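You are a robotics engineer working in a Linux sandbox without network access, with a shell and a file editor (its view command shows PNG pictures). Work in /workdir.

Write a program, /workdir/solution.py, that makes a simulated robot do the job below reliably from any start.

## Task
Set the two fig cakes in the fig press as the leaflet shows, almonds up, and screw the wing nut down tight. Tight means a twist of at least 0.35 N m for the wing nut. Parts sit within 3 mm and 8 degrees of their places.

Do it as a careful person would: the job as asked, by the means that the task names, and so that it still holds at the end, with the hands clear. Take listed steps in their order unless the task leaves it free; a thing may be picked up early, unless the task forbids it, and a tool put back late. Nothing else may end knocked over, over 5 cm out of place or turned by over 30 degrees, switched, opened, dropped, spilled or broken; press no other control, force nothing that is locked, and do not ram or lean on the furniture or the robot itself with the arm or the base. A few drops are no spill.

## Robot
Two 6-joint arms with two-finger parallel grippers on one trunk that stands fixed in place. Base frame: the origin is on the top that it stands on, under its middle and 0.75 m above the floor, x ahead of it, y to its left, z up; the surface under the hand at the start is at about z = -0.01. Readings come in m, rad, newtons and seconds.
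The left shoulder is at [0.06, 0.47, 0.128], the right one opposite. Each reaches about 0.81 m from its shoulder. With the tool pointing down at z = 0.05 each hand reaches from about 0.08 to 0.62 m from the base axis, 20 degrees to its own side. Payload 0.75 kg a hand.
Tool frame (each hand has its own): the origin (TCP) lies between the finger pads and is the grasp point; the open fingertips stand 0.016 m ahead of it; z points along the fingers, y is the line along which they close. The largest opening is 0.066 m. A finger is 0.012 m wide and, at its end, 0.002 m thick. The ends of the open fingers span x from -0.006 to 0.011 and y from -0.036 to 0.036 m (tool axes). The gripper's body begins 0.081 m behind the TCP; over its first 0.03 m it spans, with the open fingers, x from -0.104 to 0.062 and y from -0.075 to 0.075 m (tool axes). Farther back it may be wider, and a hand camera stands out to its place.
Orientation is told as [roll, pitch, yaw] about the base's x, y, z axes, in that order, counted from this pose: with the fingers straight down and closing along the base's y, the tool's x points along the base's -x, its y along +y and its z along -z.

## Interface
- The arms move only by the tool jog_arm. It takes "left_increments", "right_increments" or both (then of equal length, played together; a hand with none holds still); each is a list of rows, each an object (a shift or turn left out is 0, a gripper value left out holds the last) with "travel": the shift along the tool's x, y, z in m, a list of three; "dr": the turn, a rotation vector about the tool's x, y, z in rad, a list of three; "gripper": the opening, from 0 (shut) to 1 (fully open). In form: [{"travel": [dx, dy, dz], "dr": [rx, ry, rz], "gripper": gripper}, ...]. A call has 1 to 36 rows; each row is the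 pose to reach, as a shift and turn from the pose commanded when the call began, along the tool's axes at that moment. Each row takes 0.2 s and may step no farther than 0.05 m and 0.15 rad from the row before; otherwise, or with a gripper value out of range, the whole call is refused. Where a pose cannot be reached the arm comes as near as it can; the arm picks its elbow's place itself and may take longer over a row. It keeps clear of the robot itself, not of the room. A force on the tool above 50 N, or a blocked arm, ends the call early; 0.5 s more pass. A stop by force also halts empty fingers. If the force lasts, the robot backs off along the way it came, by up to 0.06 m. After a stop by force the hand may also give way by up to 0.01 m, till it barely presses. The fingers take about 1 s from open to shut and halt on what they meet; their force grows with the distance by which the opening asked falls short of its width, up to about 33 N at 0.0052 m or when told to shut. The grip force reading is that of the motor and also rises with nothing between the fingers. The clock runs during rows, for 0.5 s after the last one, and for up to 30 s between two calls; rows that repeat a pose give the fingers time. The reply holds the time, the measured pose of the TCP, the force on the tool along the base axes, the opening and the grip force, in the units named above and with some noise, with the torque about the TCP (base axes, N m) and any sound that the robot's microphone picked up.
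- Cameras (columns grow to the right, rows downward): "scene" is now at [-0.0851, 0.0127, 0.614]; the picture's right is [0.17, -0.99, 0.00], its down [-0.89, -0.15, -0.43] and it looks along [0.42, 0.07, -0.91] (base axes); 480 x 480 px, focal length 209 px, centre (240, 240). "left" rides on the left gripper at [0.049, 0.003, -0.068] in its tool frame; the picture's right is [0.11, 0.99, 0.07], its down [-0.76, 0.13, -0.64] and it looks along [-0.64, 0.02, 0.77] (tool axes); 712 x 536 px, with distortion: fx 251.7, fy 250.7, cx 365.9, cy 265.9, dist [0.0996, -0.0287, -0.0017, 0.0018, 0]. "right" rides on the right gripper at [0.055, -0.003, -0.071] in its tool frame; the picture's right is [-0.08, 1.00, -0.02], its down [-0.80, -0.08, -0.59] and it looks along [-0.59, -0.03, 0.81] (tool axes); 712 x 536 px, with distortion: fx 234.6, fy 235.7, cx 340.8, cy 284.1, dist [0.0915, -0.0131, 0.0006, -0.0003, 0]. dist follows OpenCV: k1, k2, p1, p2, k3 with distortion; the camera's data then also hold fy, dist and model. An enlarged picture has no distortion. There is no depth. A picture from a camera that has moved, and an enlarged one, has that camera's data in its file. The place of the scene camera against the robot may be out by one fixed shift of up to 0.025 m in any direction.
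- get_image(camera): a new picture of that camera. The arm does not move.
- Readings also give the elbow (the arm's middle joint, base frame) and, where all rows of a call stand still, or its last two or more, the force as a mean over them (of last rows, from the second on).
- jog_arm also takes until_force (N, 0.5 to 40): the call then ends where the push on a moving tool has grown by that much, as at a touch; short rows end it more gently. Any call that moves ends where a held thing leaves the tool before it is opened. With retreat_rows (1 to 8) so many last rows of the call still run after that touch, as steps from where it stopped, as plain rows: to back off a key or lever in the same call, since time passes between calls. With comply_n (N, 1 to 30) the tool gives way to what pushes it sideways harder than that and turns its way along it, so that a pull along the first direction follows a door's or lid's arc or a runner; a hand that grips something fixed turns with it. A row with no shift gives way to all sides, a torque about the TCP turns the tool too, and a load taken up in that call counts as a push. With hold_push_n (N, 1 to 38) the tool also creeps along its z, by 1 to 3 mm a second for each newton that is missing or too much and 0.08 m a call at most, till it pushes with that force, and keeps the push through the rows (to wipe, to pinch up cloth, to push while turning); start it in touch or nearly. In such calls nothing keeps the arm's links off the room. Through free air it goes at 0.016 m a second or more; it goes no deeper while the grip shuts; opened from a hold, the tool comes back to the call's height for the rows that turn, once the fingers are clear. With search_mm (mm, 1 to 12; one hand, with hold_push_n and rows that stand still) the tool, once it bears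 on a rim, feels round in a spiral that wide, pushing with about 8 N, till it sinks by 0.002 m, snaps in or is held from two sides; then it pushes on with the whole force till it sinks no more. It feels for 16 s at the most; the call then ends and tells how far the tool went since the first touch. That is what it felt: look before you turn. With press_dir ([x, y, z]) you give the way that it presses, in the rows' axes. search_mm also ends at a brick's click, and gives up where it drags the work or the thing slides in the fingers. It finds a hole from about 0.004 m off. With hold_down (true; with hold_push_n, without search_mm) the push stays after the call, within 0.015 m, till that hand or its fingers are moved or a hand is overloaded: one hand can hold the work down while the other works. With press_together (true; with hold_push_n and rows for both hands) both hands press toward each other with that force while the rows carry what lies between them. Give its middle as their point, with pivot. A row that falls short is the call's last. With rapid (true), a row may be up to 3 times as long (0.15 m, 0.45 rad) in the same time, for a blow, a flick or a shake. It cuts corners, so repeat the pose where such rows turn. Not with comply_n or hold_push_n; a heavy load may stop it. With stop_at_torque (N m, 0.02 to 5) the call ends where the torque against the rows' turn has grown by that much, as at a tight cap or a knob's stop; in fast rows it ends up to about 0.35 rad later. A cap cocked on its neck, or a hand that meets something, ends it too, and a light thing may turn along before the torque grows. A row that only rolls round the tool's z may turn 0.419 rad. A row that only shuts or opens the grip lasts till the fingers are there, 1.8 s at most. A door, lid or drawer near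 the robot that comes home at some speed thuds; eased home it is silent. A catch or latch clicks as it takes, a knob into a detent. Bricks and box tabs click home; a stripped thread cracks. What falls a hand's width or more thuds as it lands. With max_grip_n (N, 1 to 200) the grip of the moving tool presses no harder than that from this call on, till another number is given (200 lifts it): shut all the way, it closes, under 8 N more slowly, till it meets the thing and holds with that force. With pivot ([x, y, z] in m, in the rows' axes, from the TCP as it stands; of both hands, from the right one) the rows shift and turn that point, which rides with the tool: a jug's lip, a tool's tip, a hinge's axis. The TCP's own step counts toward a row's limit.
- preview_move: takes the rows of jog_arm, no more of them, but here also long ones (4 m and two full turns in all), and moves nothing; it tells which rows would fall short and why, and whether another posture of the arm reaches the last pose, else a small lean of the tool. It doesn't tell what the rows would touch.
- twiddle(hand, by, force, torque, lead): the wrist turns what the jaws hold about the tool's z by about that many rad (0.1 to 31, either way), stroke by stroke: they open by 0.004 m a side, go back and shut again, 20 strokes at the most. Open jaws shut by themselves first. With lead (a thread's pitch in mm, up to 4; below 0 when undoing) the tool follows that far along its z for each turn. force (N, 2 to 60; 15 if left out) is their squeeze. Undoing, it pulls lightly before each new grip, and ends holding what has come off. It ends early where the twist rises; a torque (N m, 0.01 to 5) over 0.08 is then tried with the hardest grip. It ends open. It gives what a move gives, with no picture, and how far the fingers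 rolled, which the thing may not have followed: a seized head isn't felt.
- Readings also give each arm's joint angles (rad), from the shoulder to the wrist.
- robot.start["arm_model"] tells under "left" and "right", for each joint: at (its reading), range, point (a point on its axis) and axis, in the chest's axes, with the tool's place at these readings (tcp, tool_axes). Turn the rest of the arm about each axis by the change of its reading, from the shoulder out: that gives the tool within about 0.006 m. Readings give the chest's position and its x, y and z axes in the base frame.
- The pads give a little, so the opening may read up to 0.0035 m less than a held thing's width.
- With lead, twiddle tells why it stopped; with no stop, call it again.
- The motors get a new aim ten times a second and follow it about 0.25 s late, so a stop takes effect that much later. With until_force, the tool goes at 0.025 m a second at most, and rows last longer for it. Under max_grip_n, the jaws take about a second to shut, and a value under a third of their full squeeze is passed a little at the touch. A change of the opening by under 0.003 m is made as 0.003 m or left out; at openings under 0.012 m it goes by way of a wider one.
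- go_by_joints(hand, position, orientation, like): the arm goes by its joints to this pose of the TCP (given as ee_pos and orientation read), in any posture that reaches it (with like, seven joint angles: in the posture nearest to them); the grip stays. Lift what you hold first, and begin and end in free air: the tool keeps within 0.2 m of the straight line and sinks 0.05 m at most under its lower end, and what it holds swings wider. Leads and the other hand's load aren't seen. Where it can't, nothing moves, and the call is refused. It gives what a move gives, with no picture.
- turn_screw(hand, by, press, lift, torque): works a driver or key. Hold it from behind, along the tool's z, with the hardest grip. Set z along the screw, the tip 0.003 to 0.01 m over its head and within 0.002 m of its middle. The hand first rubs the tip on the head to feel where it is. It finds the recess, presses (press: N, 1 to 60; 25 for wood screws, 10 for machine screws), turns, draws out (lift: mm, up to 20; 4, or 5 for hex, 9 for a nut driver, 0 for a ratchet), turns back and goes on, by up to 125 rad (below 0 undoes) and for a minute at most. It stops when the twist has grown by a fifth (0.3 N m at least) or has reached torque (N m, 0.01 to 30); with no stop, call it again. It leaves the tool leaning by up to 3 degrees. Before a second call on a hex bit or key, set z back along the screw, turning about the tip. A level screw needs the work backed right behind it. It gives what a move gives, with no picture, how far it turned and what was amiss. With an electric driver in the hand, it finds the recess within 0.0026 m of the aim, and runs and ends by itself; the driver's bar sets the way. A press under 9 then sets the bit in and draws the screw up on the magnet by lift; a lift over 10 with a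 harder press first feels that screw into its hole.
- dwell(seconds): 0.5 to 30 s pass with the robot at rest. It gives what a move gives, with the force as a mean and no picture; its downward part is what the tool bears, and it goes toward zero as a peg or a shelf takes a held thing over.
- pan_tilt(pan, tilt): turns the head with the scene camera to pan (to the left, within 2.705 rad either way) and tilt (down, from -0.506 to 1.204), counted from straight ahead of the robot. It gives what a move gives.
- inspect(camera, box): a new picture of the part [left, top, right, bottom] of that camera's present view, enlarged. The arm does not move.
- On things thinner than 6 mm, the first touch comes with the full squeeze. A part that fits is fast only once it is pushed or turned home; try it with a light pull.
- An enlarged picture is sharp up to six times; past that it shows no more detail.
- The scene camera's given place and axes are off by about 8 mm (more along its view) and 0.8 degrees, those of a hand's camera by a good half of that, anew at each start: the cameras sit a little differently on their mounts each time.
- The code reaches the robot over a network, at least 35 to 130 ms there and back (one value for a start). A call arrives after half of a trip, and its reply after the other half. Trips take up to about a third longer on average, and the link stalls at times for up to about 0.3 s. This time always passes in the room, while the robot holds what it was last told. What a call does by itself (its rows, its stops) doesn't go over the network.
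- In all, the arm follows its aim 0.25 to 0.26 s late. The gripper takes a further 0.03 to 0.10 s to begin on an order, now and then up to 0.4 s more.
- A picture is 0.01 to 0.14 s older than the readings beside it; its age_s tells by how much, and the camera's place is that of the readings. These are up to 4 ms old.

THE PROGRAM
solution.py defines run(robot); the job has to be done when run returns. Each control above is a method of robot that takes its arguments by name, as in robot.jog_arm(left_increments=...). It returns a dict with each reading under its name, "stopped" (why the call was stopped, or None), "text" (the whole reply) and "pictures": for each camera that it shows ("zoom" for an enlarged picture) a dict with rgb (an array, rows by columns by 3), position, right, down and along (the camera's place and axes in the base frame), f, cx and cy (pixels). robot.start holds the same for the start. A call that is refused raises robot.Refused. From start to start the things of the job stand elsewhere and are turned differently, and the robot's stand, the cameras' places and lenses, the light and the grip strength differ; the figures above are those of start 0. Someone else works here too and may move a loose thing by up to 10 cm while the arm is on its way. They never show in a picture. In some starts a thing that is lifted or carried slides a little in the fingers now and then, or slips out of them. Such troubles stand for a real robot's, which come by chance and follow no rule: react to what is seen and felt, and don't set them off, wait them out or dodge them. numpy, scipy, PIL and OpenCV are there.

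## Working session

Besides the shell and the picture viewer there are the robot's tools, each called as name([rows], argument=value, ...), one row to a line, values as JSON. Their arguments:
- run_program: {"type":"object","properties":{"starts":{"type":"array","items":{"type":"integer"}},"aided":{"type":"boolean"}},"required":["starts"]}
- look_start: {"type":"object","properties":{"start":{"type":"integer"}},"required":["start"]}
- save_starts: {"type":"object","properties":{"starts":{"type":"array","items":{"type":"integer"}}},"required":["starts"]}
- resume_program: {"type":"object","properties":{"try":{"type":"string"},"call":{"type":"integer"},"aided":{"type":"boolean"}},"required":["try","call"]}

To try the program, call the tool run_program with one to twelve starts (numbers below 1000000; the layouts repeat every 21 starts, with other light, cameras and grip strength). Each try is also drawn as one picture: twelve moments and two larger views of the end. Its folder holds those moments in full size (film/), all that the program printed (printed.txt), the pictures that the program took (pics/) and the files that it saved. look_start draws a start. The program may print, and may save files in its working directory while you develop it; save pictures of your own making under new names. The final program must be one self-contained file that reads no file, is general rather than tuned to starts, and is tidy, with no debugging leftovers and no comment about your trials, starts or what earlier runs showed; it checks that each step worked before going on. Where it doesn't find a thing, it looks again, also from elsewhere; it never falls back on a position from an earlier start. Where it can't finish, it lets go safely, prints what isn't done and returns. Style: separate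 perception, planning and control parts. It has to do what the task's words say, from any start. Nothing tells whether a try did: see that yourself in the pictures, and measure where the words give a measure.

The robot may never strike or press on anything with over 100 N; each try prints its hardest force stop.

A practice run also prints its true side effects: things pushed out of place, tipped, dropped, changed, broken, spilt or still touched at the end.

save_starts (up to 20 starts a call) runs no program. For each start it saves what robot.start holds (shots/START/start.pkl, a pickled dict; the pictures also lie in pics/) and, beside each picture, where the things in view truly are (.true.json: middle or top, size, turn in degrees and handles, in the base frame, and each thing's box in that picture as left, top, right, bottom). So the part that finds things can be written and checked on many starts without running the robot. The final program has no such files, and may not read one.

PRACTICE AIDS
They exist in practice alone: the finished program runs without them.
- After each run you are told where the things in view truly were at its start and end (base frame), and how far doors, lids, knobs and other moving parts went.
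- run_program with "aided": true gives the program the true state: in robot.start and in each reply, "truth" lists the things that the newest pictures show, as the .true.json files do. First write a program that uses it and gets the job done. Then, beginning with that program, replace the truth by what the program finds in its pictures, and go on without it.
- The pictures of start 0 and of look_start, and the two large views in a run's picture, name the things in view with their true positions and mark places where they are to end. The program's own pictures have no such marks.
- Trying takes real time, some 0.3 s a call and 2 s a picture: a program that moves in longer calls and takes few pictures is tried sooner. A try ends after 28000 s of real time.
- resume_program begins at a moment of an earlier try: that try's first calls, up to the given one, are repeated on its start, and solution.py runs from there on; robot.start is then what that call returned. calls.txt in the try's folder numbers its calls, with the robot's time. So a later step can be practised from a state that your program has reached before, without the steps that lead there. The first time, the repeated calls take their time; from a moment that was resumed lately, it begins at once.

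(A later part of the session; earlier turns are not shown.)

run_program(starts=[1], aided=true)

```text
start 1: the program ran to its end; ended at 5 s after 21 calls; force stops 0; side effects: none; picture: runs/003_start1/film.png
truly, at the start (base frame, m): press base middle [0.202, 0.14, 0.075], turned -78.0 degrees; steel mould middle [0.314, -0.142, 0.015], turned -54.0 degrees; fig cake middle [0.196, -0.159, 0.015], turned 131.0 degrees; wooden follower middle [0.121, 0.34, 0.014], turned -106.0 degrees; steel mould middle [0.316, -0.063, 0.015], turned -68.0 degrees; fig cake middle [0.195, -0.246, 0.015], turned 70.0 degrees; wooden follower middle [0.03, 0.318, 0.014], turned 10.0 degrees; press bar middle [0.409, -0.091, 0.0], turned -93.0 degrees; press spring middle [0.303, 0.465, 0.014], turned 153.0 degrees; brass washer middle [0.291, 0.41, 0.014], turned -77.0 degrees; wing nut middle [0.319, 0.33, 0.012], turned 109.0 degrees; peg board middle [0.291, 0.41, 0.003], turned -75.0 degrees; leaflet middle [0.484, 0.513, 0.121], turned -73.0 degrees; stoneware crock middle [0.539, -0.238, 0.067], turned -89.0 degrees; fig board middle [0.195, -0.203, -0.004], turned -72.0 degrees
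truly, at the end (base frame, m): press base middle [0.202, 0.14, 0.075], turned -78.0 degrees; steel mould middle [0.314, -0.142, 0.015], turned -54.0 degrees; fig cake middle [0.196, -0.159, 0.015], turned 131.0 degrees; wooden follower middle [0.121, 0.34, 0.014], turned -106.0 degrees; steel mould middle [0.316, -0.063, 0.015], turned -68.0 degrees; fig cake middle [0.195, -0.246, 0.015], turned 70.0 degrees; wooden follower middle [0.03, 0.318, 0.014], turned 10.0 degrees; press bar middle [0.409, -0.091, 0.0], turned -93.0 degrees; press spring middle [0.303, 0.465, 0.014], turned 153.0 degrees; brass washer middle [0.291, 0.41, 0.014], turned -77.0 degrees; wing nut middle [0.319, 0.33, 0.012], turned 109.0 degrees; stoneware crock middle [0.539, -0.238, 0.067], turned -89.0 degrees; fig board middle [0.195, -0.203, -0.004], turned -72.0 degrees; peg board middle [0.291, 0.41, 0.003], turned -75.0 degrees; leaflet middle [0.484, 0.513, 0.121], turned -73.0 degrees
-0.9717,  0.    ]), 'down': array([-0.9017, -0.2191, -0.3726]), 'along': array([ 0.3621,  0.088 , -0.928 ]), 'f': 1479.5, 'cx': -200.6, 'cy': 644.8, 'age_s': 0.095, 'rgb': (480, 480, 3)}
press spring 12 16.00 times; it has an f, cx and cy of its own {'position': array([-0.0921,  0.0166,  0.6099]), 'right': array([ 0.2361, -0.9717,  0.    ]), 'down': array([-0.9017, -0.2191, -0.3726]), 'along': array([ 0.3621,  0.088 , -0.928 ]), 'f': 3304.2, 'cx': 1792.0, 'cy': 1296.0, 'age_s': 0.115, 'rgb': (480, 480, 3)}
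brass washer 12 16.00 times; it has an f, cx and cy of its own {'position': array([-0.0921,  0.0166,  0.6099]), 'right': array([ 0.2361, -0.9717,  0.    ]), 'down': array([-0.9017, -0.2191, -0.3726]), 'along': array([ 0.3621,  0.088 , -0.928 ]), 'f': 3304.2, 'cx': 1568.0, 'cy': 1200.0, 'age_s': 0.111, 'rgb': (480, 480, 3)}
wing nut 12 16.00 times; it has an f, cx and cy of its own {'position': array([-0.0921,  0.0166,  0.6099]), 'right': array([ 0.2361, -0.9717,  0.    ]), 'down': array([-0.9017, -0.2191, -0.3726]), 'along': array([ 0.3621,  0.088 , -0.928 ]), 'f': 3304.2, 'cx': 1184.0, 'cy': 1232.0, 'age_s': 0.098, 'rgb': (480, 480, 3)}
stoneware crock 29.32016838728552 8.14 times; it has an f, cx and cy of its own {'position': array([-0.0921,  0.0166,  0.6099]), 'right': array([ 0.2361, -0.9717,  0.    ]), 'down': array([-0.9017, -0.2191, -0.3726]), 'along': array([ 0.3621,  0.088 , -0.928 ]), 'f': 1680.1, 'cx': -691.5, 'cy': 980.3, 'age_s': 0.095, 'rgb': (480, 480, 3)}
fig board 33.89419377106142 7.06 times; it has an f, cx and cy of its own {'position': array([-0.0921,  0.0166,  0.6099]), 'right': array([ 0.2361, -0.9717,  0.    ]), 'down': array([-0.9017, -0.2191, -0.3726]), 'along': array([ 0.3621,  0.088 , -0.928 ]), 'f': 1457.7, 'cx': -381.2, 'cy': 204.7, 'age_s': 0.101, 'rgb': (480, 480, 3)}
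peg board 33.643661032593464 7.06 times; it has an f, cx and cy of its own {'position': array([-0.0921,  0.0166,  0.6099]), 'right': array([ 0.2361, -0.9717,  0.    ]), 'down': array([-0.9017, -0.2191, -0.3726]), 'along': array([ 0.3621,  0.088 , -0.928 ]), 'f': 1457.7, 'cx': 822.4, 'cy': 649.4, 'age_s': 0.088, 'rgb': (480, 480, 3)}
leaflet 72.30545677242966 3.31 times; it has an f, cx and cy of its own {'position': array([-0.0921,  0.0166,  0.6099]), 'right': array([ 0.2361, -0.9717,  0.    ]), 'down': array([-0.9017, -0.2191, -0.3726]), 'along': array([ 0.3621,  0.088 , -0.928 ]), 'f': 683.6, 'cx': 576.0, 'cy': 673.7, 'age_s': 0.118, 'rgb': (480, 480, 3)}
```

```bash
cd /workdir && ls runs/003_start1/pics; mkdir -p tools; cat > tools/mont.py <<'E'
import sys, cv2, numpy as np
def mont(files,out,cols=3,w=None):
    ims=[cv2.imread(f) if isinstance(f,str) else f for f in files]
    if w: ims=[cv2.resize(i,(w,int(i.shape[0]*w/i.shape[1])),interpolation=cv2.INTER_AREA) for i in ims]
    H=max(i.shape[0] for i in ims); W=max(i.shape[1] for i in ims)
    rows=(len(ims)+cols-1)//cols
    o=np.zeros((rows*H,cols*W,3),np.uint8)
    for k,i in enumerate(ims): o[k//cols*H:k//cols*H+i.shape[0],k%cols*W:k%cols*W+i.shape[1]]=i
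    cv2.imwrite(out,o)
if __name__=='__main__':
    mont(sys.argv[4:],sys.argv[1],int(sys.argv[2]),int(sys.argv[3]) or None)
E
python3 tools/mont.py pics/a.png 2 0 runs/003_start1/pics/0{18,20,19,21}_zoom.png; python3 tools/mont.py pics/b.png 4 400 runs/003_start1/pics/0{03,04,05,06,09,10,11,12,13,15,16,17}_zoom.png
```

```text
000_left.json
000_left.png
000_right.json
000_right.png
000_scene.json
000_scene.png
002_scene.json
002_scene.png
003_zoom.json
003_zoom.png
004_zoom.json
004_zoom.png
005_zoom.json
005_zoom.png
006_zoom.json
006_zoom.png
007_zoom.json
007_zoom.png
008_zoom.json
008_zoom.png
009_zoom.json
009_zoom.png
010_zoom.json
010_zoom.png
011_zoom.json
011_zoom.png
012_zoom.json
012_zoom.png
013_zoom.json
013_zoom.png
014_zoom.json
014_zoom.png
015_zoom.json
015_zoom.png
016_zoom.json
016_zoom.png
017_zoom.json
017_zoom.png
018_zoom.json
018_zoom.png
019_zoom.json
019_zoom.png
020_zoom.json
020_zoom.png
021_zoom.json
021_zoom.png
```

View /workdir/pics/a.png

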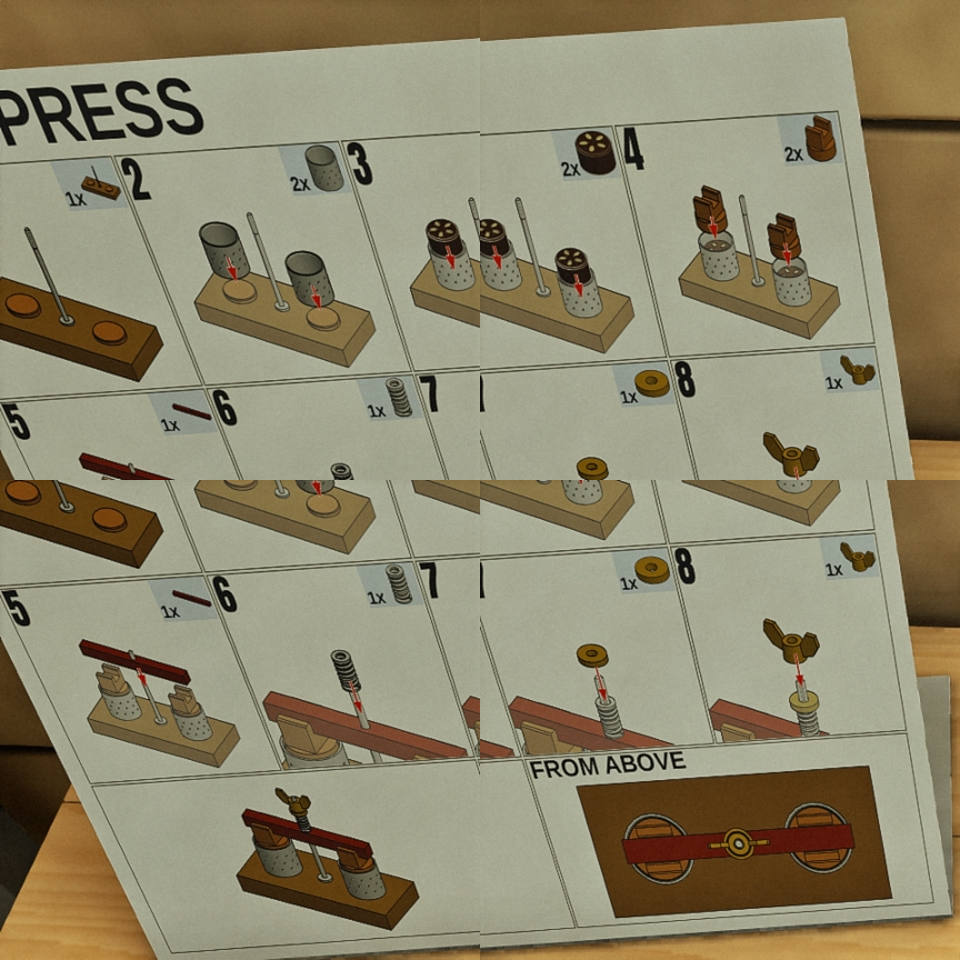

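View /workdir/pics/b.png

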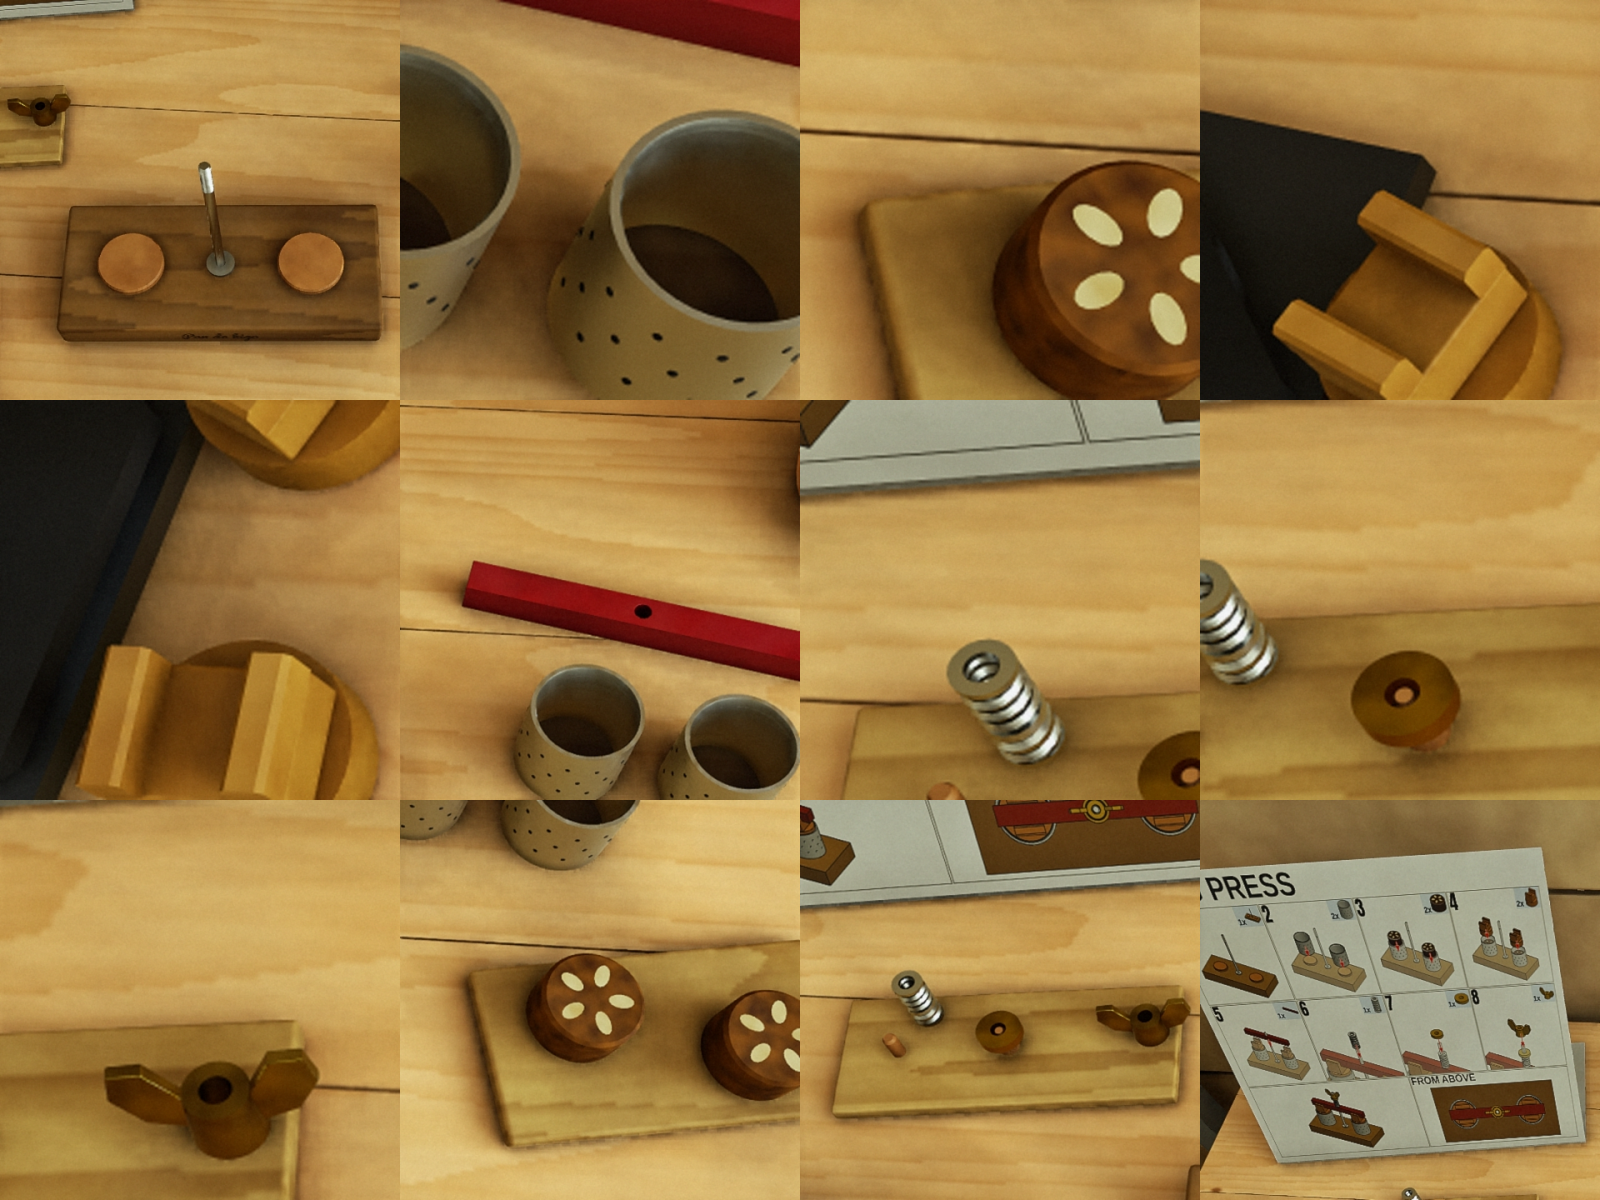

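save_starts(starts=[21,22,23,24,25,26,27,28,29,30,42,43,44,45,46,1050,1051,1052,1053,1054])

```text
shots/21: start.pkl, pics/000_scene.true.json, pics/000_right.true.json, pics/000_left.true.json
shots/22: start.pkl, pics/000_scene.true.json, pics/000_right.true.json, pics/000_left.true.json
shots/23: start.pkl, pics/000_scene.true.json, pics/000_right.true.json, pics/000_left.true.json
shots/24: start.pkl, pics/000_scene.true.json, pics/000_right.true.json, pics/000_left.true.json
shots/25: start.pkl, pics/000_scene.true.json, pics/000_right.true.json, pics/000_left.true.json
shots/26: start.pkl, pics/000_scene.true.json, pics/000_right.true.json, pics/000_left.true.json
shots/27: start.pkl, pics/000_scene.true.json, pics/000_right.true.json, pics/000_left.true.json
shots/28: start.pkl, pics/000_scene.true.json, pics/000_right.true.json, pics/000_left.true.json
shots/29: start.pkl, pics/000_scene.true.json, pics/000_right.true.json, pics/000_left.true.json
shots/30: start.pkl, pics/000_scene.true.json, pics/000_right.true.json, pics/000_left.true.json
shots/42: start.pkl, pics/000_scene.true.json, pics/000_right.true.json, pics/000_left.true.json
shots/43: start.pkl, pics/000_scene.true.json, pics/000_right.true.json, pics/000_left.true.json
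shots/44: start.pkl, pics/000_scene.true.json, pics/000_right.true.json, pics/000_left.true.json
shots/45: start.pkl, pics/000_scene.true.json, pics/000_right.true.json, pics/000_left.true.json
shots/46: start.pkl, pics/000_scene.true.json, pics/000_right.true.json, pics/000_left.true.json
shots/1050: start.pkl, pics/000_scene.true.json, pics/000_right.true.json, pics/000_left.true.json
shots/1051: start.pkl, pics/000_scene.true.json, pics/000_right.true.json, pics/000_left.true.json
shots/1052: start.pkl, pics/000_scene.true.json, pics/000_right.true.json, pics/000_left.true.json
shots/1053: start.pkl, pics/000_scene.true.json, pics/000_right.true.json, pics/000_left.true.json
shots/1054: start.pkl, pics/000_scene.true.json, pics/000_right.true.json, pics/000_left.true.json
```

```bash
cd /workdir && python3 - <<'E'
import json,pickle,glob
for i in [0,21,42,1050,1,22,43,1051,2,23,44]:
    t=json.load(open(f'/workdir/shots/{i}/pics/000_scene.true.json'))['things']
    print(i, ' | '.join(f"{x['name'].split()[-1][:5]} {x['centre'][0]:.3f},{x['centre'][1]:.3f},{x['yaw']:.0f}" + (f" T{x['tilt']}" if x['tilt'] else '') for x in t[:11]))
for d in sorted(glob.glob('shots/*'),key=lambda s:int(s.split('/')[1])):
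    t=json.load(open(f'{d}/pics/000_scene.true.json'))['things']
    n={x['name']:x for x in t}
    print(d,[ (n[k]['size']) for k in ('press base','steel mould','fig cake','press bar') if k in n], n['press base']['foot_top_z'][0], n['fig cake']['foot_top_z'][0],n['wing nut']['foot_top_z'][0], n['leaflet']['size'][2], [x['name'] for x in t if x['tilt']])
E
```

```text
0 base 0.302,0.119,-84 | mould 0.205,0.388,-125 | cake 0.346,0.408,51 | follo 0.328,-0.108,-84 | mould 0.107,0.297,-99 | cake 0.321,0.305,-9 | follo 0.234,-0.223,12 | bar 0.491,-0.098,-126 | sprin 0.124,0.021,63 | washe 0.122,-0.060,80 | nut 0.104,-0.130,-176
21 base 0.302,0.119,-84 | mould 0.205,0.388,-125 | cake 0.346,0.408,51 | follo 0.328,-0.108,-84 | mould 0.108,0.297,-99 | cake 0.321,0.305,-9 | follo 0.234,-0.223,12 | bar 0.491,-0.098,-126 | sprin 0.124,0.021,63 | washe 0.122,-0.060,80 | nut 0.104,-0.130,-176
42 base 0.302,0.119,-84 | mould 0.205,0.388,-125 | cake 0.346,0.408,51 | follo 0.328,-0.108,-84 | mould 0.108,0.297,-99 | cake 0.321,0.305,-9 | follo 0.234,-0.223,12 | bar 0.491,-0.098,-126 | sprin 0.124,0.021,63 | washe 0.122,-0.060,80 | nut 0.104,-0.130,-176
1050 base 0.302,0.119,-84 | mould 0.205,0.388,-125 | cake 0.346,0.408,51 | follo 0.328,-0.108,-84 | mould 0.108,0.297,-99 | cake 0.321,0.305,-9 | follo 0.234,-0.223,12 | bar 0.491,-0.098,-126 | sprin 0.124,0.021,63 | washe 0.122,-0.060,80 | nut 0.104,-0.130,-176
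1 base 0.202,0.140,-78 | mould 0.314,-0.142,-54 | cake 0.196,-0.159,131 | follo 0.121,0.340,-106 | mould 0.316,-0.063,-68 | cake 0.195,-0.246,70 | follo 0.030,0.318,10 | bar 0.409,-0.091,-93 | sprin 0.303,0.465,153 | washe 0.291,0.410,-77 | nut 0.319,0.330,109
22 base 0.202,0.140,-78 | mould 0.314,-0.142,-54 | cake 0.196,-0.159,131 | follo 0.121,0.340,-106 | mould 0.316,-0.063,-68 | cake 0.195,-0.246,70 | follo 0.030,0.318,10 | bar 0.409,-0.091,-93 | sprin 0.303,0.465,153 | washe 0.291,0.410,-77 | nut 0.319,0.330,109
43 base 0.202,0.140,-78 | mould 0.314,-0.142,-54 | cake 0.196,-0.159,131 | follo 0.121,0.340,-106 | mould 0.316,-0.063,-68 | cake 0.195,-0.246,70 | follo 0.030,0.318,10 | bar 0.409,-0.091,-93 | sprin 0.303,0.465,153 | washe 0.291,0.410,-77 | nut 0.319,0.330,109
1051 base 0.202,0.140,-78 | mould 0.314,-0.142,-54 | cake 0.196,-0.159,131 | follo 0.121,0.340,-106 | mould 0.316,-0.063,-68 | cake 0.195,-0.246,70 | follo 0.030,0.318,10 | bar 0.409,-0.091,-93 | sprin 0.303,0.465,153 | washe 0.291,0.410,-77 | nut 0.319,0.330,109
2 base 0.310,0.100,-103 | mould 0.275,-0.055,-128 | cake 0.394,0.390,149 | follo 0.224,0.306,-114 | mould 0.155,0.270,-98 | cake 0.343,0.300,53 | follo 0.290,-0.205,-39 | bar 0.438,-0.097,-80 | sprin 0.180,-0.048,136 | washe 0.165,-0.131,-92 | nut 0.143,-0.195,33
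23 base 0.310,0.100,-103 | mould 0.275,-0.055,-128 | cake 0.394,0.390,149 | follo 0.224,0.306,-114 | mould 0.155,0.270,-98 | cake 0.343,0.300,53 | follo 0.290,-0.205,-39 | bar 0.438,-0.097,-80 | sprin 0.180,-0.048,136 | washe 0.165,-0.131,-92 | nut 0.143,-0.195,33
44 base 0.310,0.100,-103 | mould 0.275,-0.055,-128 | cake 0.394,0.390,149 | follo 0.224,0.306,-114 | mould 0.155,0.270,-98 | cake 0.343,0.300,53 | follo 0.290,-0.205,-39 | bar 0.438,-0.097,-80 | sprin 0.180,-0.048,136 | washe 0.165,-0.131,-92 | nut 0.143,-0.195,33
shots/0 [[0.254, 0.112, 0.17], [0.06, 0.06, 0.049], [0.051, 0.051, 0.028], [0.203, 0.02, 0.018]] -0.01 0.0 -0.002 0.286 []
shots/1 [[0.25, 0.11, 0.167], [0.059, 0.059, 0.048], [0.05, 0.05, 0.028], [0.2, 0.02, 0.018]] -0.009 0.001 -0.001 0.26 []
shots/2 [[0.232, 0.102, 0.155], [0.055, 0.055, 0.045], [0.046, 0.046, 0.026], [0.186, 0.019, 0.017]] -0.01 0.0 -0.002 0.26 []
shots/3 [[0.256, 0.113, 0.172], [0.06, 0.06, 0.049], [0.051, 0.051, 0.029], [0.205, 0.021, 0.018]] -0.003 0.007 0.005 0.254 []
shots/4 [[0.245, 0.108, 0.164], [0.058, 0.058, 0.047], [0.049, 0.049, 0.027], [0.196, 0.02, 0.018]] -0.005 0.005 0.003 0.275 []
shots/5 [[0.248, 0.109, 0.166], [0.058, 0.058, 0.048], [0.05, 0.05, 0.028], [0.198, 0.02, 0.018]] -0.007 0.003 0.0 0.257 []
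shots/6 [[0.251, 0.111, 0.168], [0.059, 0.059, 0.048], [0.05, 0.05, 0.028], [0.201, 0.02, 0.018]] -0.007 0.003 0.001 0.275 []
shots/7 [[0.26, 0.114, 0.174], [0.061, 0.061, 0.05], [0.052, 0.052, 0.029], [0.208, 0.021, 0.019]] -0.004 0.006 0.005 0.246 []
shots/8 [[0.236, 0.104, 0.158], [0.056, 0.056, 0.045], [0.047, 0.047, 0.026], [0.189, 0.019, 0.017]] -0.007 0.003 0.001 0.272 []
shots/9 [[0.253, 0.111, 0.17], [0.06, 0.06, 0.049], [0.051, 0.051, 0.028], [0.203, 0.02, 0.018]] -0.001 0.009 0.007 0.258 []
shots/10 [[0.268, 0.118, 0.18], [0.063, 0.063, 0.051], [0.054, 0.054, 0.03], [0.214, 0.021, 0.019]] -0.007 0.003 0.001 0.27 []
shots/11 [[0.233, 0.103, 0.156], [0.055, 0.055, 0.045], [0.047, 0.047, 0.026], [0.187, 0.019, 0.017]] -0.003 0.006 0.004 0.265 []
shots/12 [[0.259, 0.114, 0.174], [0.061, 0.061, 0.05], [0.052, 0.052, 0.029], [0.207, 0.021, 0.019]] -0.007 0.003 0.001 0.246 []
shots/13 [[0.251, 0.11, 0.168], [0.059, 0.059, 0.048], [0.05, 0.05, 0.028], [0.201, 0.02, 0.018]] -0.008 0.002 0.0 0.279 []
shots/14 [[0.244, 0.107, 0.163], [0.057, 0.057, 0.047], [0.049, 0.049, 0.027], [0.195, 0.02, 0.018]] -0.008 0.001 0.0 0.257 []
shots/15 [[0.269, 0.118, 0.18], [0.063, 0.063, 0.052], [0.054, 0.054, 0.03], [0.215, 0.022, 0.019]] -0.001 0.01 0.008 0.246 []
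shots/16 [[0.27, 0.119, 0.181], [0.063, 0.063, 0.052], [0.054, 0.054, 0.03], [0.216, 0.022, 0.019]] -0.009 0.001 0.0 0.282 []
shots/17 [[0.248, 0.109, 0.166], [0.058, 0.058, 0.048], [0.05, 0.05, 0.028], [0.198, 0.02, 0.018]] -0.007 0.004 0.001 0.268 []
shots/18 [[0.233, 0.103, 0.156], [0.055, 0.055, 0.045], [0.047, 0.047, 0.026], [0.187, 0.019, 0.017]] -0.001 0.009 0.006 0.267 []
shots/19 [[0.249, 0.11, 0.167], [0.059, 0.059, 0.048], [0.05, 0.05, 0.028], [0.199, 0.02, 0.018]] -0.01 0.001 -0.002 0.251 []
shots/21 [[0.254, 0.112, 0.17], [0.06, 0.06, 0.049], [0.051, 0.051, 0.028], [0.203, 0.02, 0.018]] -0.01 0.0 -0.002 0.286 []
shots/22 [[0.25, 0.11, 0.167], [0.059, 0.059, 0.048], [0.05, 0.05, 0.028], [0.2, 0.02, 0.018]] -0.009 0.001 -0.001 0.26 []
shots/23 [[0.232, 0.102, 0.155], [0.055, 0.055, 0.045], [0.046, 0.046, 0.026], [0.186, 0.019, 0.017]] -0.01 0.0 -0.002 0.26 []
shots/24 [[0.256, 0.113, 0.172], [0.06, 0.06, 0.049], [0.051, 0.051, 0.029], [0.205, 0.021, 0.018]] -0.003 0.007 0.005 0.254 []
shots/25 [[0.245, 0.108, 0.164], [0.058, 0.058, 0.047], [0.049, 0.049, 0.027], [0.196, 0.02, 0.018]] -0.005 0.005 0.003 0.275 []
shots/26 [[0.248, 0.109, 0.166], [0.058, 0.058, 0.048], [0.05, 0.05, 0.028], [0.198, 0.02, 0.018]] -0.007 0.003 0.0 0.257 []
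shots/27 [[0.251, 0.111, 0.168], [0.059, 0.059, 0.048], [0.05, 0.05, 0.028], [0.201, 0.02, 0.018]] -0.007 0.003 0.001 0.275 []
shots/28 [[0.26, 0.114, 0.174], [0.061, 0.061, 0.05], [0.052, 0.052, 0.029], [0.208, 0.021, 0.019]] -0.004 0.006 0.005 0.246 []
shots/29 [[0.236, 0.104, 0.158], [0.056, 0.056, 0.045], [0.047, 0.047, 0.026], [0.189, 0.019, 0.017]] -0.007 0.003 0.001 0.272 []
shots/30 [[0.253, 0.111, 0.17], [0.06, 0.06, 0.049], [0.051, 0.051, 0.028], [0.203, 0.02, 0.018]] -0.001 0.009 0.007 0.258 []
shots/42 [[0.254, 0.112, 0.17], [0.06, 0.06, 0.049], [0.051, 0.051, 0.028], [0.203, 0.02, 0.018]] -0.01 0.0 -0.002 0.286 []
shots/43 [[0.25, 0.11, 0.167], [0.059, 0.059, 0.048], [0.05, 0.05, 0.028], [0.2, 0.02, 0.018]] -0.009 0.001 -0.001 0.26 []
shots/44 [[0.232, 0.102, 0.155], [0.055, 0.055, 0.045], [0.046, 0.046, 0.026], [0.186, 0.019, 0.017]] -0.01 0.0 -0.002 0.26 []
shots/45 [[0.256, 0.113, 0.172], [0.06, 0.06, 0.049], [0.051, 0.051, 0.029], [0.205, 0.021, 0.018]] -0.003 0.007 0.005 0.254 []
shots/46 [[0.245, 0.108, 0.164], [0.058, 0.058, 0.047], [0.049, 0.049, 0.027], [0.196, 0.02, 0.018]] -0.005 0.005 0.003 0.275 []
shots/1050 [[0.254, 0.112, 0.17], [0.06, 0.06, 0.049], [0.051, 0.051, 0.028], [0.203, 0.02, 0.018]] -0.01 0.0 -0.002 0.286 []
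shots/1051 [[0.25, 0.11, 0.167], [0.059, 0.059, 0.048], [0.05, 0.05, 0.028], [0.2, 0.02, 0.018]] -0.009 0.001 -0.001 0.26 []
shots/1052 [[0.232, 0.102, 0.155], [0.055, 0.055, 0.045], [0.046, 0.046, 0.026], [0.186, 0.019, 0.017]] -0.01 0.0 -0.002 0.26 []
shots/1053 [[0.256, 0.113, 0.172], [0.06, 0.06, 0.049], [0.051, 0.051, 0.029], [0.205, 0.021, 0.018]] -0.003 0.007 0.005 0.254 []
shots/1054 [[0.245, 0.108, 0.164], [0.058, 0.058, 0.047], [0.049, 0.049, 0.027], [0.196, 0.02, 0.018]] -0.005 0.005 0.003 0.275 []
```

View /workdir/runs/003_start1/film.png

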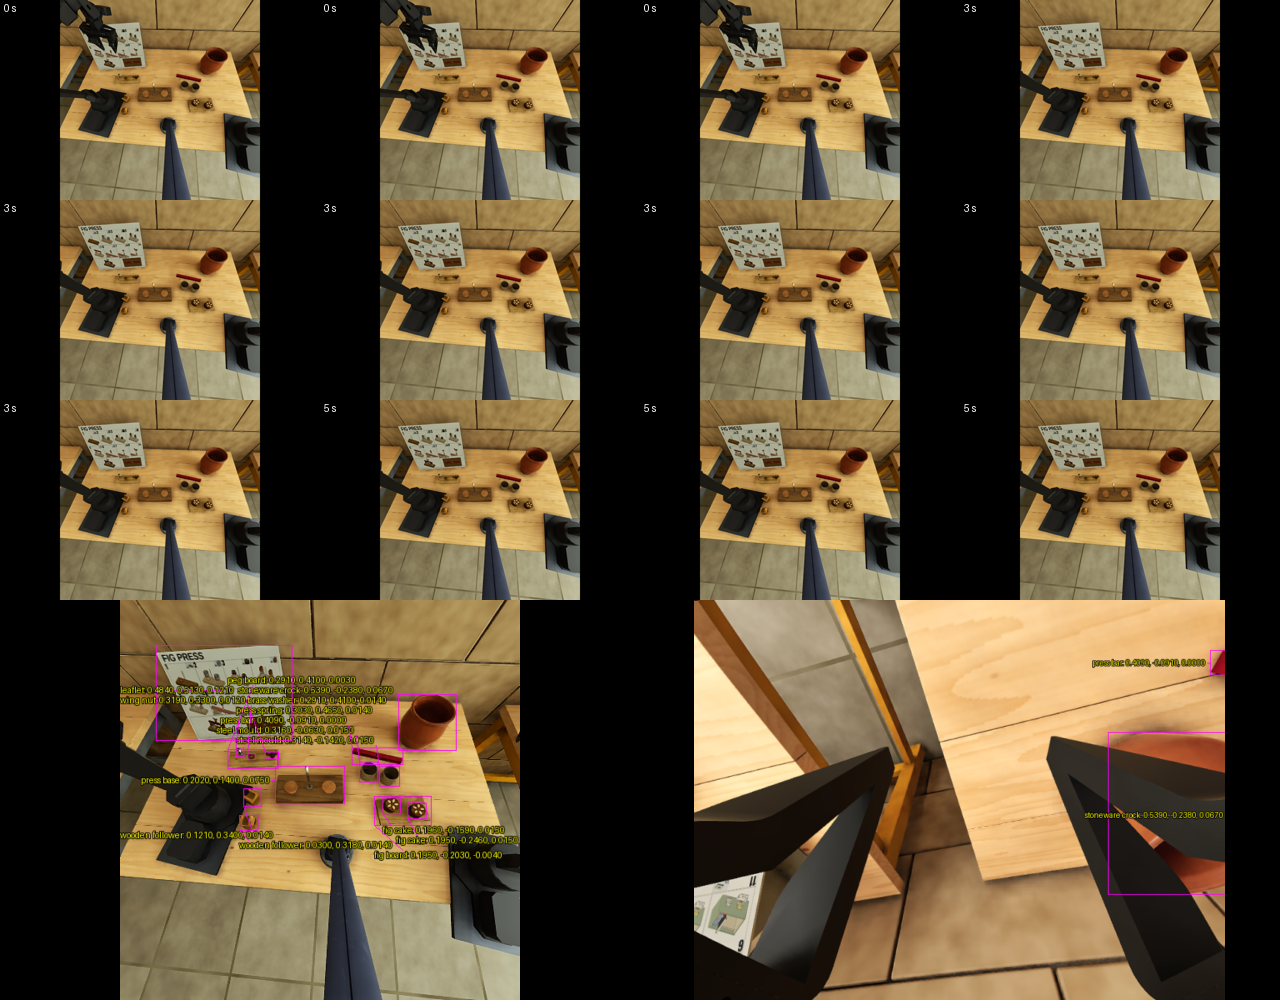

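```bash
cd /workdir && cat > solution.py <<'E'
import numpy as np, pickle, time
from scipy.spatial.transform import Rotation as Rot
R0=np.diag([-1.,1,-1])
def RR(o): return Rot.from_euler('xyz',o).as_matrix()@R0
def run(robot):
    log=[]
    def rec(tag,r):
        log.append((tag,{k:v for k,v in r.items() if k not in('pictures',)}))
        h='left'
        print(tag,r['clock'],r[h+'_ee_pos'],r[h+'_orientation'],r[h+'_force'],r[h+'_joint angles'],r['stopped'],list(r['pictures'].keys()))
    r=robot.go_by_joints(hand='right',position=[0.3,-0.45,0.25],orientation=[0,0,0])
    r=robot.go_by_joints(hand='left',position=[0.25,0.12,0.22],orientation=[0,0,-1.0]); rec('go',r)
    r=robot.jog_arm(left_increments=[{}]*3); rec('still',r); print(r['text'])
    for ax in range(3):
        for sg in (1,-1):
            for k in range(8):
                t=[0,0,0]; t[ax]=0.001*sg
                r=robot.jog_arm(left_increments=[{'travel':t}]); rec(f'step{ax}{sg}',r)
    for ax in range(3):
        for sg in (1,-1):
            t=[0,0,0]; t[ax]=0.03*sg
            r=robot.jog_arm(left_increments=[{'travel':list(np.array(t)*k/4)} for k in range(1,5)]); rec(f'big{ax}{sg}',r)
            r=robot.dwell(seconds=2); rec('dwell',r)
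    r=robot.preview_move(left_increments=[{'travel':[-0.3,0,0]}]); print(r)
    pickle.dump(log,open('log.pkl','wb'))
E
```

```text
(no output)
```

run_program(starts=[0], aided=true)

```text
start 0: the program ran to its end; ended at 68 s after 64 calls; force stops 0; side effects: none; picture: runs/005_start0/film.png
truly, at the start (base frame, m): press base middle [0.302, 0.119, 0.076], turned -84.0 degrees; steel mould middle [0.205, 0.388, 0.015], turned -125.0 degrees; fig cake middle [0.346, 0.408, 0.015], turned 51.0 degrees; wooden follower middle [0.328, -0.108, 0.014], turned -84.0 degrees; steel mould middle [0.107, 0.297, 0.015], turned -99.0 degrees; fig cake middle [0.321, 0.305, 0.015], turned -9.0 degrees; wooden follower middle [0.234, -0.223, 0.014], turned 12.0 degrees; press bar middle [0.491, -0.098, -0.001], turned -126.0 degrees; press spring middle [0.124, 0.021, 0.014], turned 63.0 degrees; brass washer middle [0.122, -0.06, 0.013], turned 80.0 degrees; wing nut middle [0.104, -0.13, 0.012], turned -176.0 degrees; peg board middle [0.122, -0.06, 0.003], turned -83.0 degrees; leaflet middle [0.527, 0.45, 0.133], turned -84.0 degrees; fig board middle [0.325, 0.373, -0.005], turned -99.0 degrees
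truly, at the end (base frame, m): press base middle [0.302, 0.119, 0.076], turned -84.0 degrees; steel mould middle [0.205, 0.388, 0.015], turned -125.0 degrees; fig cake middle [0.346, 0.408, 0.015], turned 51.0 degrees; wooden follower middle [0.328, -0.108, 0.014], turned -84.0 degrees; steel mould middle [0.107, 0.297, 0.015], turned -99.0 degrees; fig cake middle [0.321, 0.305, 0.015], turned -9.0 degrees; wooden follower middle [0.234, -0.223, 0.014], turned 12.0 degrees; press bar middle [0.491, -0.098, -0.001], turned -126.0 degrees; press spring middle [0.124, 0.021, 0.014], turned 63.0 degrees; brass washer middle [0.122, -0.06, 0.013], turned 80.0 degrees; wing nut middle [0.104, -0.13, 0.012], turned -176.0 degrees; peg board middle [0.122, -0.06, 0.003], turned -83.0 degrees; fig board middle [0.325, 0.373, -0.005], turned -99.0 degrees; stoneware crock middle [0.583, -0.338, 0.061], turned -69.0 degrees; leaflet middle [0.527, 0.45, 0.133], turned -84.0 degrees
ne []
{'stopped': None, 'text': 'left hand would fall short: row 1 (row 1: the arm is stretched; short by 0.167 m and 0.0 rad; no clear posture reaches the last pose from here)', 'left hand would fall short': 'row 1 (row 1: the arm is stretched; short by 0.167 m and 0.0 rad; no clear posture reaches the last pose from here)', 'truth': [{'name': 'press base', 'centre': [0.302, 0.119, 0.076], 'size': [0.254, 0.112, 0.17], 'yaw': -84.0, 'tilt': 0, 'foot_top_z': [-0.01, 0.161]}, {'name': 'steel mould', 'centre': [0.205, 0.388, 0.015], 'size': [0.06, 0.06, 0.049], 'yaw': -125.0, 'tilt': 0, 'foot_top_z': [-0.01, 0.039]}, {'name': 'fig cake', 'centre': [0.346, 0.408, 0.015], 'size': [0.051, 0.051, 0.028], 'yaw': 51.0, 'tilt': 0, 'foot_top_z': [0.0, 0.029]}, {'name': 'wooden follower', 'centre': [0.328, -0.108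, 0.014], 'size': [0.052, 0.052, 0.047], 'yaw': -84.0, 'tilt': 0, 'foot_top_z': [-0.01, 0.037]}, {'name': 'steel mould', 'centre': [0.107, 0.297, 0.015], 'size': [0.06, 0.06, 0.049], 'yaw': -99.0, 'tilt': 0, 'foot_top_z': [-0.01, 0.039]}, {'name': 'fig cake', 'centre': [0.321, 0.305, 0.015], 'size': [0.051, 0.051, 0.028], 'yaw': -9.0, 'tilt': 0, 'foot_top_z': [0.0, 0.029]}, {'name': 'wooden follower', 'centre': [0.234, -0.223, 0.014], 'size': [0.052, 0.052, 0.047], 'yaw': 12.0, 'tilt': 0, 'foot_top_z': [-0.01, 0.037]}, {'name': 'press bar', 'centre': [0.491, -0.098, -0.001], 'size': [0.203, 0.02, 0.018], 'yaw': -126.0, 'tilt': 0, 'foot_top_z': [-0.01, 0.009]}, {'name': 'press spring', 'centre': [0.124, 0.021, 0.014], 'size': [0.018, 0.017, 0.031], 'yaw': 63.0, 'tilt': 0, 'foot_top_z': [-0.002, 0.029]}, {'name': 'brass washer', 'centre': [0.122, -0.06, 0.013], 'size': [0.026, 0.025, 0.005], 'yaw': 80.0, 'tilt': 0, 'foot_top_z': [0.011, 0.016]}, {'name': 'wing nut', 'centre': [0.104, -0.13, 0.012], 'size': [0.055, 0.02, 0.026], 'yaw': -176.0, 'tilt': 0, 'foot_top_z': [-0.002, 0.025]}, {'name': 'peg board', 'centre': [0.122, -0.06, 0.003], 'size': [0.203, 0.081, 0.024], 'yaw': -83.0, 'tilt': 0, 'foot_top_z': [-0.01, 0.015]}, {'name': 'fig board', 'centre': [0.325, 0.373, -0.005], 'size': [0.181, 0.088, 0.01], 'yaw': -99.0, 'tilt': 0, 'foot_top_z': [-0.01, 0.0]}, {'name': 'stoneware crock', 'centre': [0.583, -0.338, 0.061], 'size': [0.157, 0.157, 0.142], 'yaw': -69.0, 'tilt': 0, 'foot_top_z': [-0.01, 0.132]}, {'name': 'leaflet', 'centre': [0.527, 0.45, 0.133], 'size': [0.453, 0.208, 0.286], 'yaw': -84.0, 'tilt': 0, 'foot_top_z': [-0.01, 0.276]}], 'pictures': {}}
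```

```bash
cd /workdir; sed -n 3,30p runs/005_start0/printed.txt | grep -v step | cut -c1-200 | tail -8; python3 - <<'E'
import pickle,numpy as np
from scipy.spatial.transform import Rotation as Rot
np.set_printoptions(precision=1,suppress=True,linewidth=200)
R0=np.diag([-1.,1,-1])
def RR(o): return Rot.from_euler('xyz',o).as_matrix()@R0
L=pickle.load(open('runs/005_start0/log.pkl','rb'))
R=RR([0,0,-1]); p0=np.array([0.25,0.12,0.22])
for t,r in L:
    print(t,r['clock'],(R.T@(r['left_ee_pos']-p0))*1000,(np.array(r['left_orientation'])-[0,0,-1])*1000,r['left_force'])
print(L[1][1].keys())
E
```

```text
right_grip_width: 0.066
right_finger_force: 0.1
right_joint angles: [0.086, -0.372, 0.0, 1.888, 0.0, 1.646, 0.086]
right_elbow: [0.007, -0.475, 0.429]
left joints allow a turn about the tool's z of: [3.142, -2.967]
chest position: [-0.0001, -0.0001, 0.1278]
chest axes: [[1.0, 0.0, 0.0], [0.0, 1.0, 0.0], [0.0, 0.0, 1.0]]
head pan, tilt: [0.168, 1.131]
go 3.7 [3.3 0.4 4.8] [ 3. 17.  7.] [-3.4, 5.6, -1.1]
still 4.9 [ 3.  -0.4  5.9] [ 2. 19. -2.] [-3.8, 7.4, -3.6]
step01 5.7 [ 3.  -0.4  5.9] [ 2. 19. -2.] [-4.4, 6.1, -3.2]
step01 6.5 [ 3.  -0.4  5.9] [ 2. 19. -2.] [-1.5, -0.3, -0.6]
step01 7.3 [ 2.9 -0.1  5.9] [ 2. 19. -2.] [1.2, -2.1, 1.5]
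step01 8.1 [ 3.7 -0.1  6.8] [ 2. 23. -2.] [3.0, -5.5, 3.6]
step01 8.9 [ 4.2 -0.1  7.5] [ 2. 26. -2.] [2.8, -6.7, 3.2]
step01 9.7 [4.7 0.1 8.5] [ 2. 28. -2.] [3.6, -8.4, 3.8]
step01 10.6 [ 5.8 -0.1 10.8] [ 2. 33. -2.] [4.3, -8.8, 2.6]
step01 11.4 [ 7.1  0.  11.1] [ 2. 35. -2.] [5.7, -10.2, 2.4]
step0-1 12.2 [ 7.2  0.1 11.1] [ 2. 35. -2.] [1.7, -4.1, -0.2]
step0-1 13.0 [ 7.2  0.1 11.1] [ 2. 35. -2.] [3.0, -4.3, -0.4]
step0-1 13.8 [ 7.2  0.1 11.1] [ 2. 35. -2.] [-1.2, 1.5, -2.3]
step0-1 14.6 [ 6.5  0.2 10.1] [ 2. 32. -2.] [-1.6, 2.3, -3.7]
step0-1 15.4 [4.8 0.1 7.5] [ 2. 23. -2.] [-3.1, 6.4, -3.6]
step0-1 16.2 [ 3.8 -0.3  6. ] [ 0. 18. -2.] [-4.9, 7.0, -4.5]
step0-1 17.1 [ 3.1 -0.2  6. ] [ 0. 16. -2.] [-4.4, 6.4, -4.2]
step0-1 17.9 [ 2.9 -0.1  5.9] [ 0. 16. -2.] [-4.6, 7.9, -4.7]
step11 18.7 [2.5 0.4 5.6] [ 0. 16. -2.] [-5.4, 7.2, -4.4]
step11 19.5 [2.1 0.9 5.7] [ 0. 16. -2.] [-4.4, 8.5, -4.1]
step11 20.3 [1.9 2.9 5.6] [ 0. 16. -4.] [-3.9, 7.8, -4.9]
step11 21.1 [1.7 3.1 5.6] [ 0. 16. -4.] [-3.9, 7.1, -4.4]
step11 21.9 [1.6 3.9 5.7] [ 0. 16. -4.] [-2.5, 4.3, -2.9]
step11 22.7 [1.3 4.6 5.6] [ 0. 16. -4.] [-2.1, 2.8, -1.1]
step11 23.5 [1.3 6.4 5.5] [ 0. 16. -4.] [-4.6, 7.1, -3.7]
step11 24.3 [1.3 7.  5.5] [ 0. 16. -4.] [-1.6, 3.4, -1.4]
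step1-1 25.1 [1.3 7.  5.5] [ 0. 16. -4.] [0.1, 1.0, 1.1]
step1-1 26.0 [1.3 7.  5.5] [ 0. 16. -4.] [-2.2, 4.1, -1.5]
step1-1 26.8 [1.3 7.  5.5] [ 0. 16. -2.] [-2.8, 5.7, -2.7]
step1-1 27.6 [1.4 6.  5.5] [ 0. 15. -3.] [-2.2, 3.5, -2.5]
step1-1 28.4 [1.4 5.2 5.6] [ 0. 15. -3.] [-2.4, 3.9, -1.1]
step1-1 29.2 [1.4 3.9 5.6] [ 0. 15. -3.] [-2.7, 5.0, -1.3]
step1-1 30.1 [1.5 2.8 5.5] [ 0. 15. -3.] [-2.7, 5.8, -2.0]
step1-1 30.9 [1.6 1.6 5.7] [ 0. 16. -2.] [-3.6, 5.7, -0.9]
step21 31.7 [1.6 1.5 5.7] [ 0. 16. -2.] [-1.9, 3.7, -1.1]
step21 32.6 [1.6 1.5 5.7] [ 0. 16. -2.] [0.1, 1.5, 1.0]
step21 33.4 [1.2 1.5 5.7] [ 0. 14. -2.] [0.5, 0.2, 2.6]
step21 34.2 [0.7 1.3 5.5] [ 0. 11. -2.] [1.0, -0.6, 3.5]
step21 35.0 [0.7 1.4 7.1] [ 0. 13. -2.] [1.0, -1.6, 3.8]
step21 35.9 [0.9 1.3 8.6] [ 0. 13. -2.] [1.6, -2.4, 3.5]
step21 36.6 [0.5 1.4 9.4] [ 0. 13. -2.] [0.3, 0.8, 1.9]
step21 37.6 [ 0.7  1.5 10.7] [ 0. 13. -2.] [1.2, -1.7, 3.8]
step2-1 38.4 [ 0.7  1.5 10.8] [ 0. 13. -2.] [1.0, -1.3, 3.7]
step2-1 39.2 [ 0.7  1.5 10.8] [ 0. 13. -2.] [-1.3, 2.6, -0.6]
step2-1 40.0 [ 1.2  1.6 10.8] [ 0. 14. -2.] [-2.3, 4.6, -3.0]
step2-1 40.8 [ 1.8  1.5 10.1] [ 0. 17. -2.] [-3.7, 7.3, -3.1]
step2-1 41.6 [ 2.   1.5 10. ] [ 0. 17. -2.] [-4.3, 6.4, -4.5]
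step2-1 42.4 [1.6 1.2 8.2] [ 0. 17. -2.] [-3.6, 7.2, -3.7]
step2-1 43.2 [1.7 1.4 6.6] [ 0. 17. -2.] [-3.2, 7.6, -3.9]
step2-1 44.0 [2.  1.4 6.3] [ 0. 19. -2.] [-3.4, 7.0, -4.5]
big01 45.4 [28.2  1.6  9.2] [ 2. 31. -2.] [4.7, -8.6, 2.7]
dwell 48.0 [28.3  1.6  9.4] [ 2. 31. -2.] [5.4, -8.9, 3.4]
big0-1 49.5 [ 2.7 -0.4  6.1] [ 0. 15. -2.] [-5.3, 8.5, -4.9]
dwell 52.1 [ 2.3 -0.5  5.9] [ 0. 15. -2.] [-4.5, 7.6, -4.3]
big11 53.5 [ 0.8 29.4  5.6] [-2. 15. -2.] [-3.0, 3.7, -2.8]
dwell 56.1 [ 0.8 29.4  5.6] [-2. 15. -2.] [-1.8, 5.4, -1.8]
big1-1 57.5 [2.2 1.9 5.5] [ 0. 16. -3.] [-3.5, 6.0, -4.3]
dwell 60.1 [2.2 1.9 5.5] [ 0. 16. -3.] [-3.9, 6.3, -3.9]
big21 61.5 [ 0.7  1.5 32. ] [ 0. 10. -2.] [1.4, 0.7, 3.5]
dwell 64.1 [ 0.7  1.5 32.1] [ 0. 10. -2.] [0.8, -1.1, 3.6]
big2-1 65.5 [1.7 1.7 8.1] [ 0. 21. -2.] [-1.4, 4.9, -4.0]
dwell 68.1 [1.7 1.7 8. ] [ 0. 21. -2.] [-3.0, 5.6, -4.7]
dict_keys(['stopped', 'text', 'clock', 'left_ee_pos', 'left_orientation', 'left_force', 'left_mean force', 'left_wrist_torque', 'left_grip_width', 'left_finger_force', 'left_joint angles', 'left_elbow', 'right_ee_pos', 'right_orientation', 'right_force', 'right_mean force', 'right_wrist_torque', 'right_grip_width', 'right_finger_force', 'right_joint angles', 'right_elbow', "left joints allow a turn about the tool's z of", 'chest position', 'chest axes', 'head pan, tilt', 'truth'])
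```

```bash
cd /workdir && cat > solution.py <<'E'
import numpy as np, pickle, time
def run(robot):
    log=[]
    def strip(r): return {k:v for k,v in r.items() if k not in('pictures','text','truth')}
    def cam(p): return {k:v for k,v in p.items() if k!='rgb'}
    t0=time.time()
    park={'left':[0.22,0.52,0.32],'right':[0.22,-0.52,0.32]}
    n=0
    for h in park: robot.go_by_joints(hand=h,position=park[h],orientation=[0,0,0]); n+=1
    r=robot.get_image(camera='scene'); n+=1
    truth=r['truth']
    for v in (120,200,280):
        for u in (90,170,250,330):
            r=robot.inspect(camera='scene',box=[u,v-10,u+90,v+80]); n+=1
            log.append(('scene',n,None,cam(r['pictures']['zoom'])))
    rng=np.random.default_rng(1)
    for h,sg in (('left',1),('right',-1)):
        for k in range(26):
            az=-sg*rng.uniform(0.7,1.35); rad=rng.uniform(0.18,0.5)
            p=[0.06+rad*np.cos(az),sg*0.47+rad*np.sin(az),rng.uniform(0.21,0.25)]
            yaw=az+(rng.uniform(-0.8,0.8) if k%3 else rng.uniform(-2.8,2.8))
            o=[rng.uniform(-.3,.3)*(k%2),rng.uniform(-.2,.5)*(k%2),yaw]
            try: r=robot.go_by_joints(hand=h,position=p,orientation=o)
            except robot.Refused as e: print('refused',e); continue
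            r=robot.dwell(seconds=1.0)
            im=robot.get_image(camera=h)
            log.append((h,None,strip(r),cam(im['pictures'][h])))
        p=[0.2,sg*0.2,0.2]
        r=robot.go_by_joints(hand=h,position=p,orientation=[0,0.3,-sg*1.1])
        for d in ([0.02,0,0,0,0,0],[0,0.02,0,0,0,0],[0,0,0.02,0,0,0],[0,0,0,0.1,0,0],[0,0,0,0,0.1,0],[0,0,0,0,0,0.1]):
            for s in (1,-1):
                d_=np.array(d)*s
                robot.jog_arm(**{h+'_increments':[{'travel':list(d_[:3]*f),'dr':list(d_[3:]*f)} for f in (.5,1)]})
                r=robot.jog_arm(**{h+'_increments':[{'travel':list(-d_[:3]*f),'dr':list(-d_[3:]*f)} for f in (.4,.7,.9,1,1)]})
                im=robot.get_image(camera=h)
                log.append((h,'hyst',strip(r),cam(im['pictures'][h])))
        robot.go_by_joints(hand=h,position=park[h],orientation=[0,0,0])
    pickle.dump((log,truth,robot.start['arm_model']),open('log.pkl','wb'))
    print(time.time()-t0)
E
```

```text
(no output)
```

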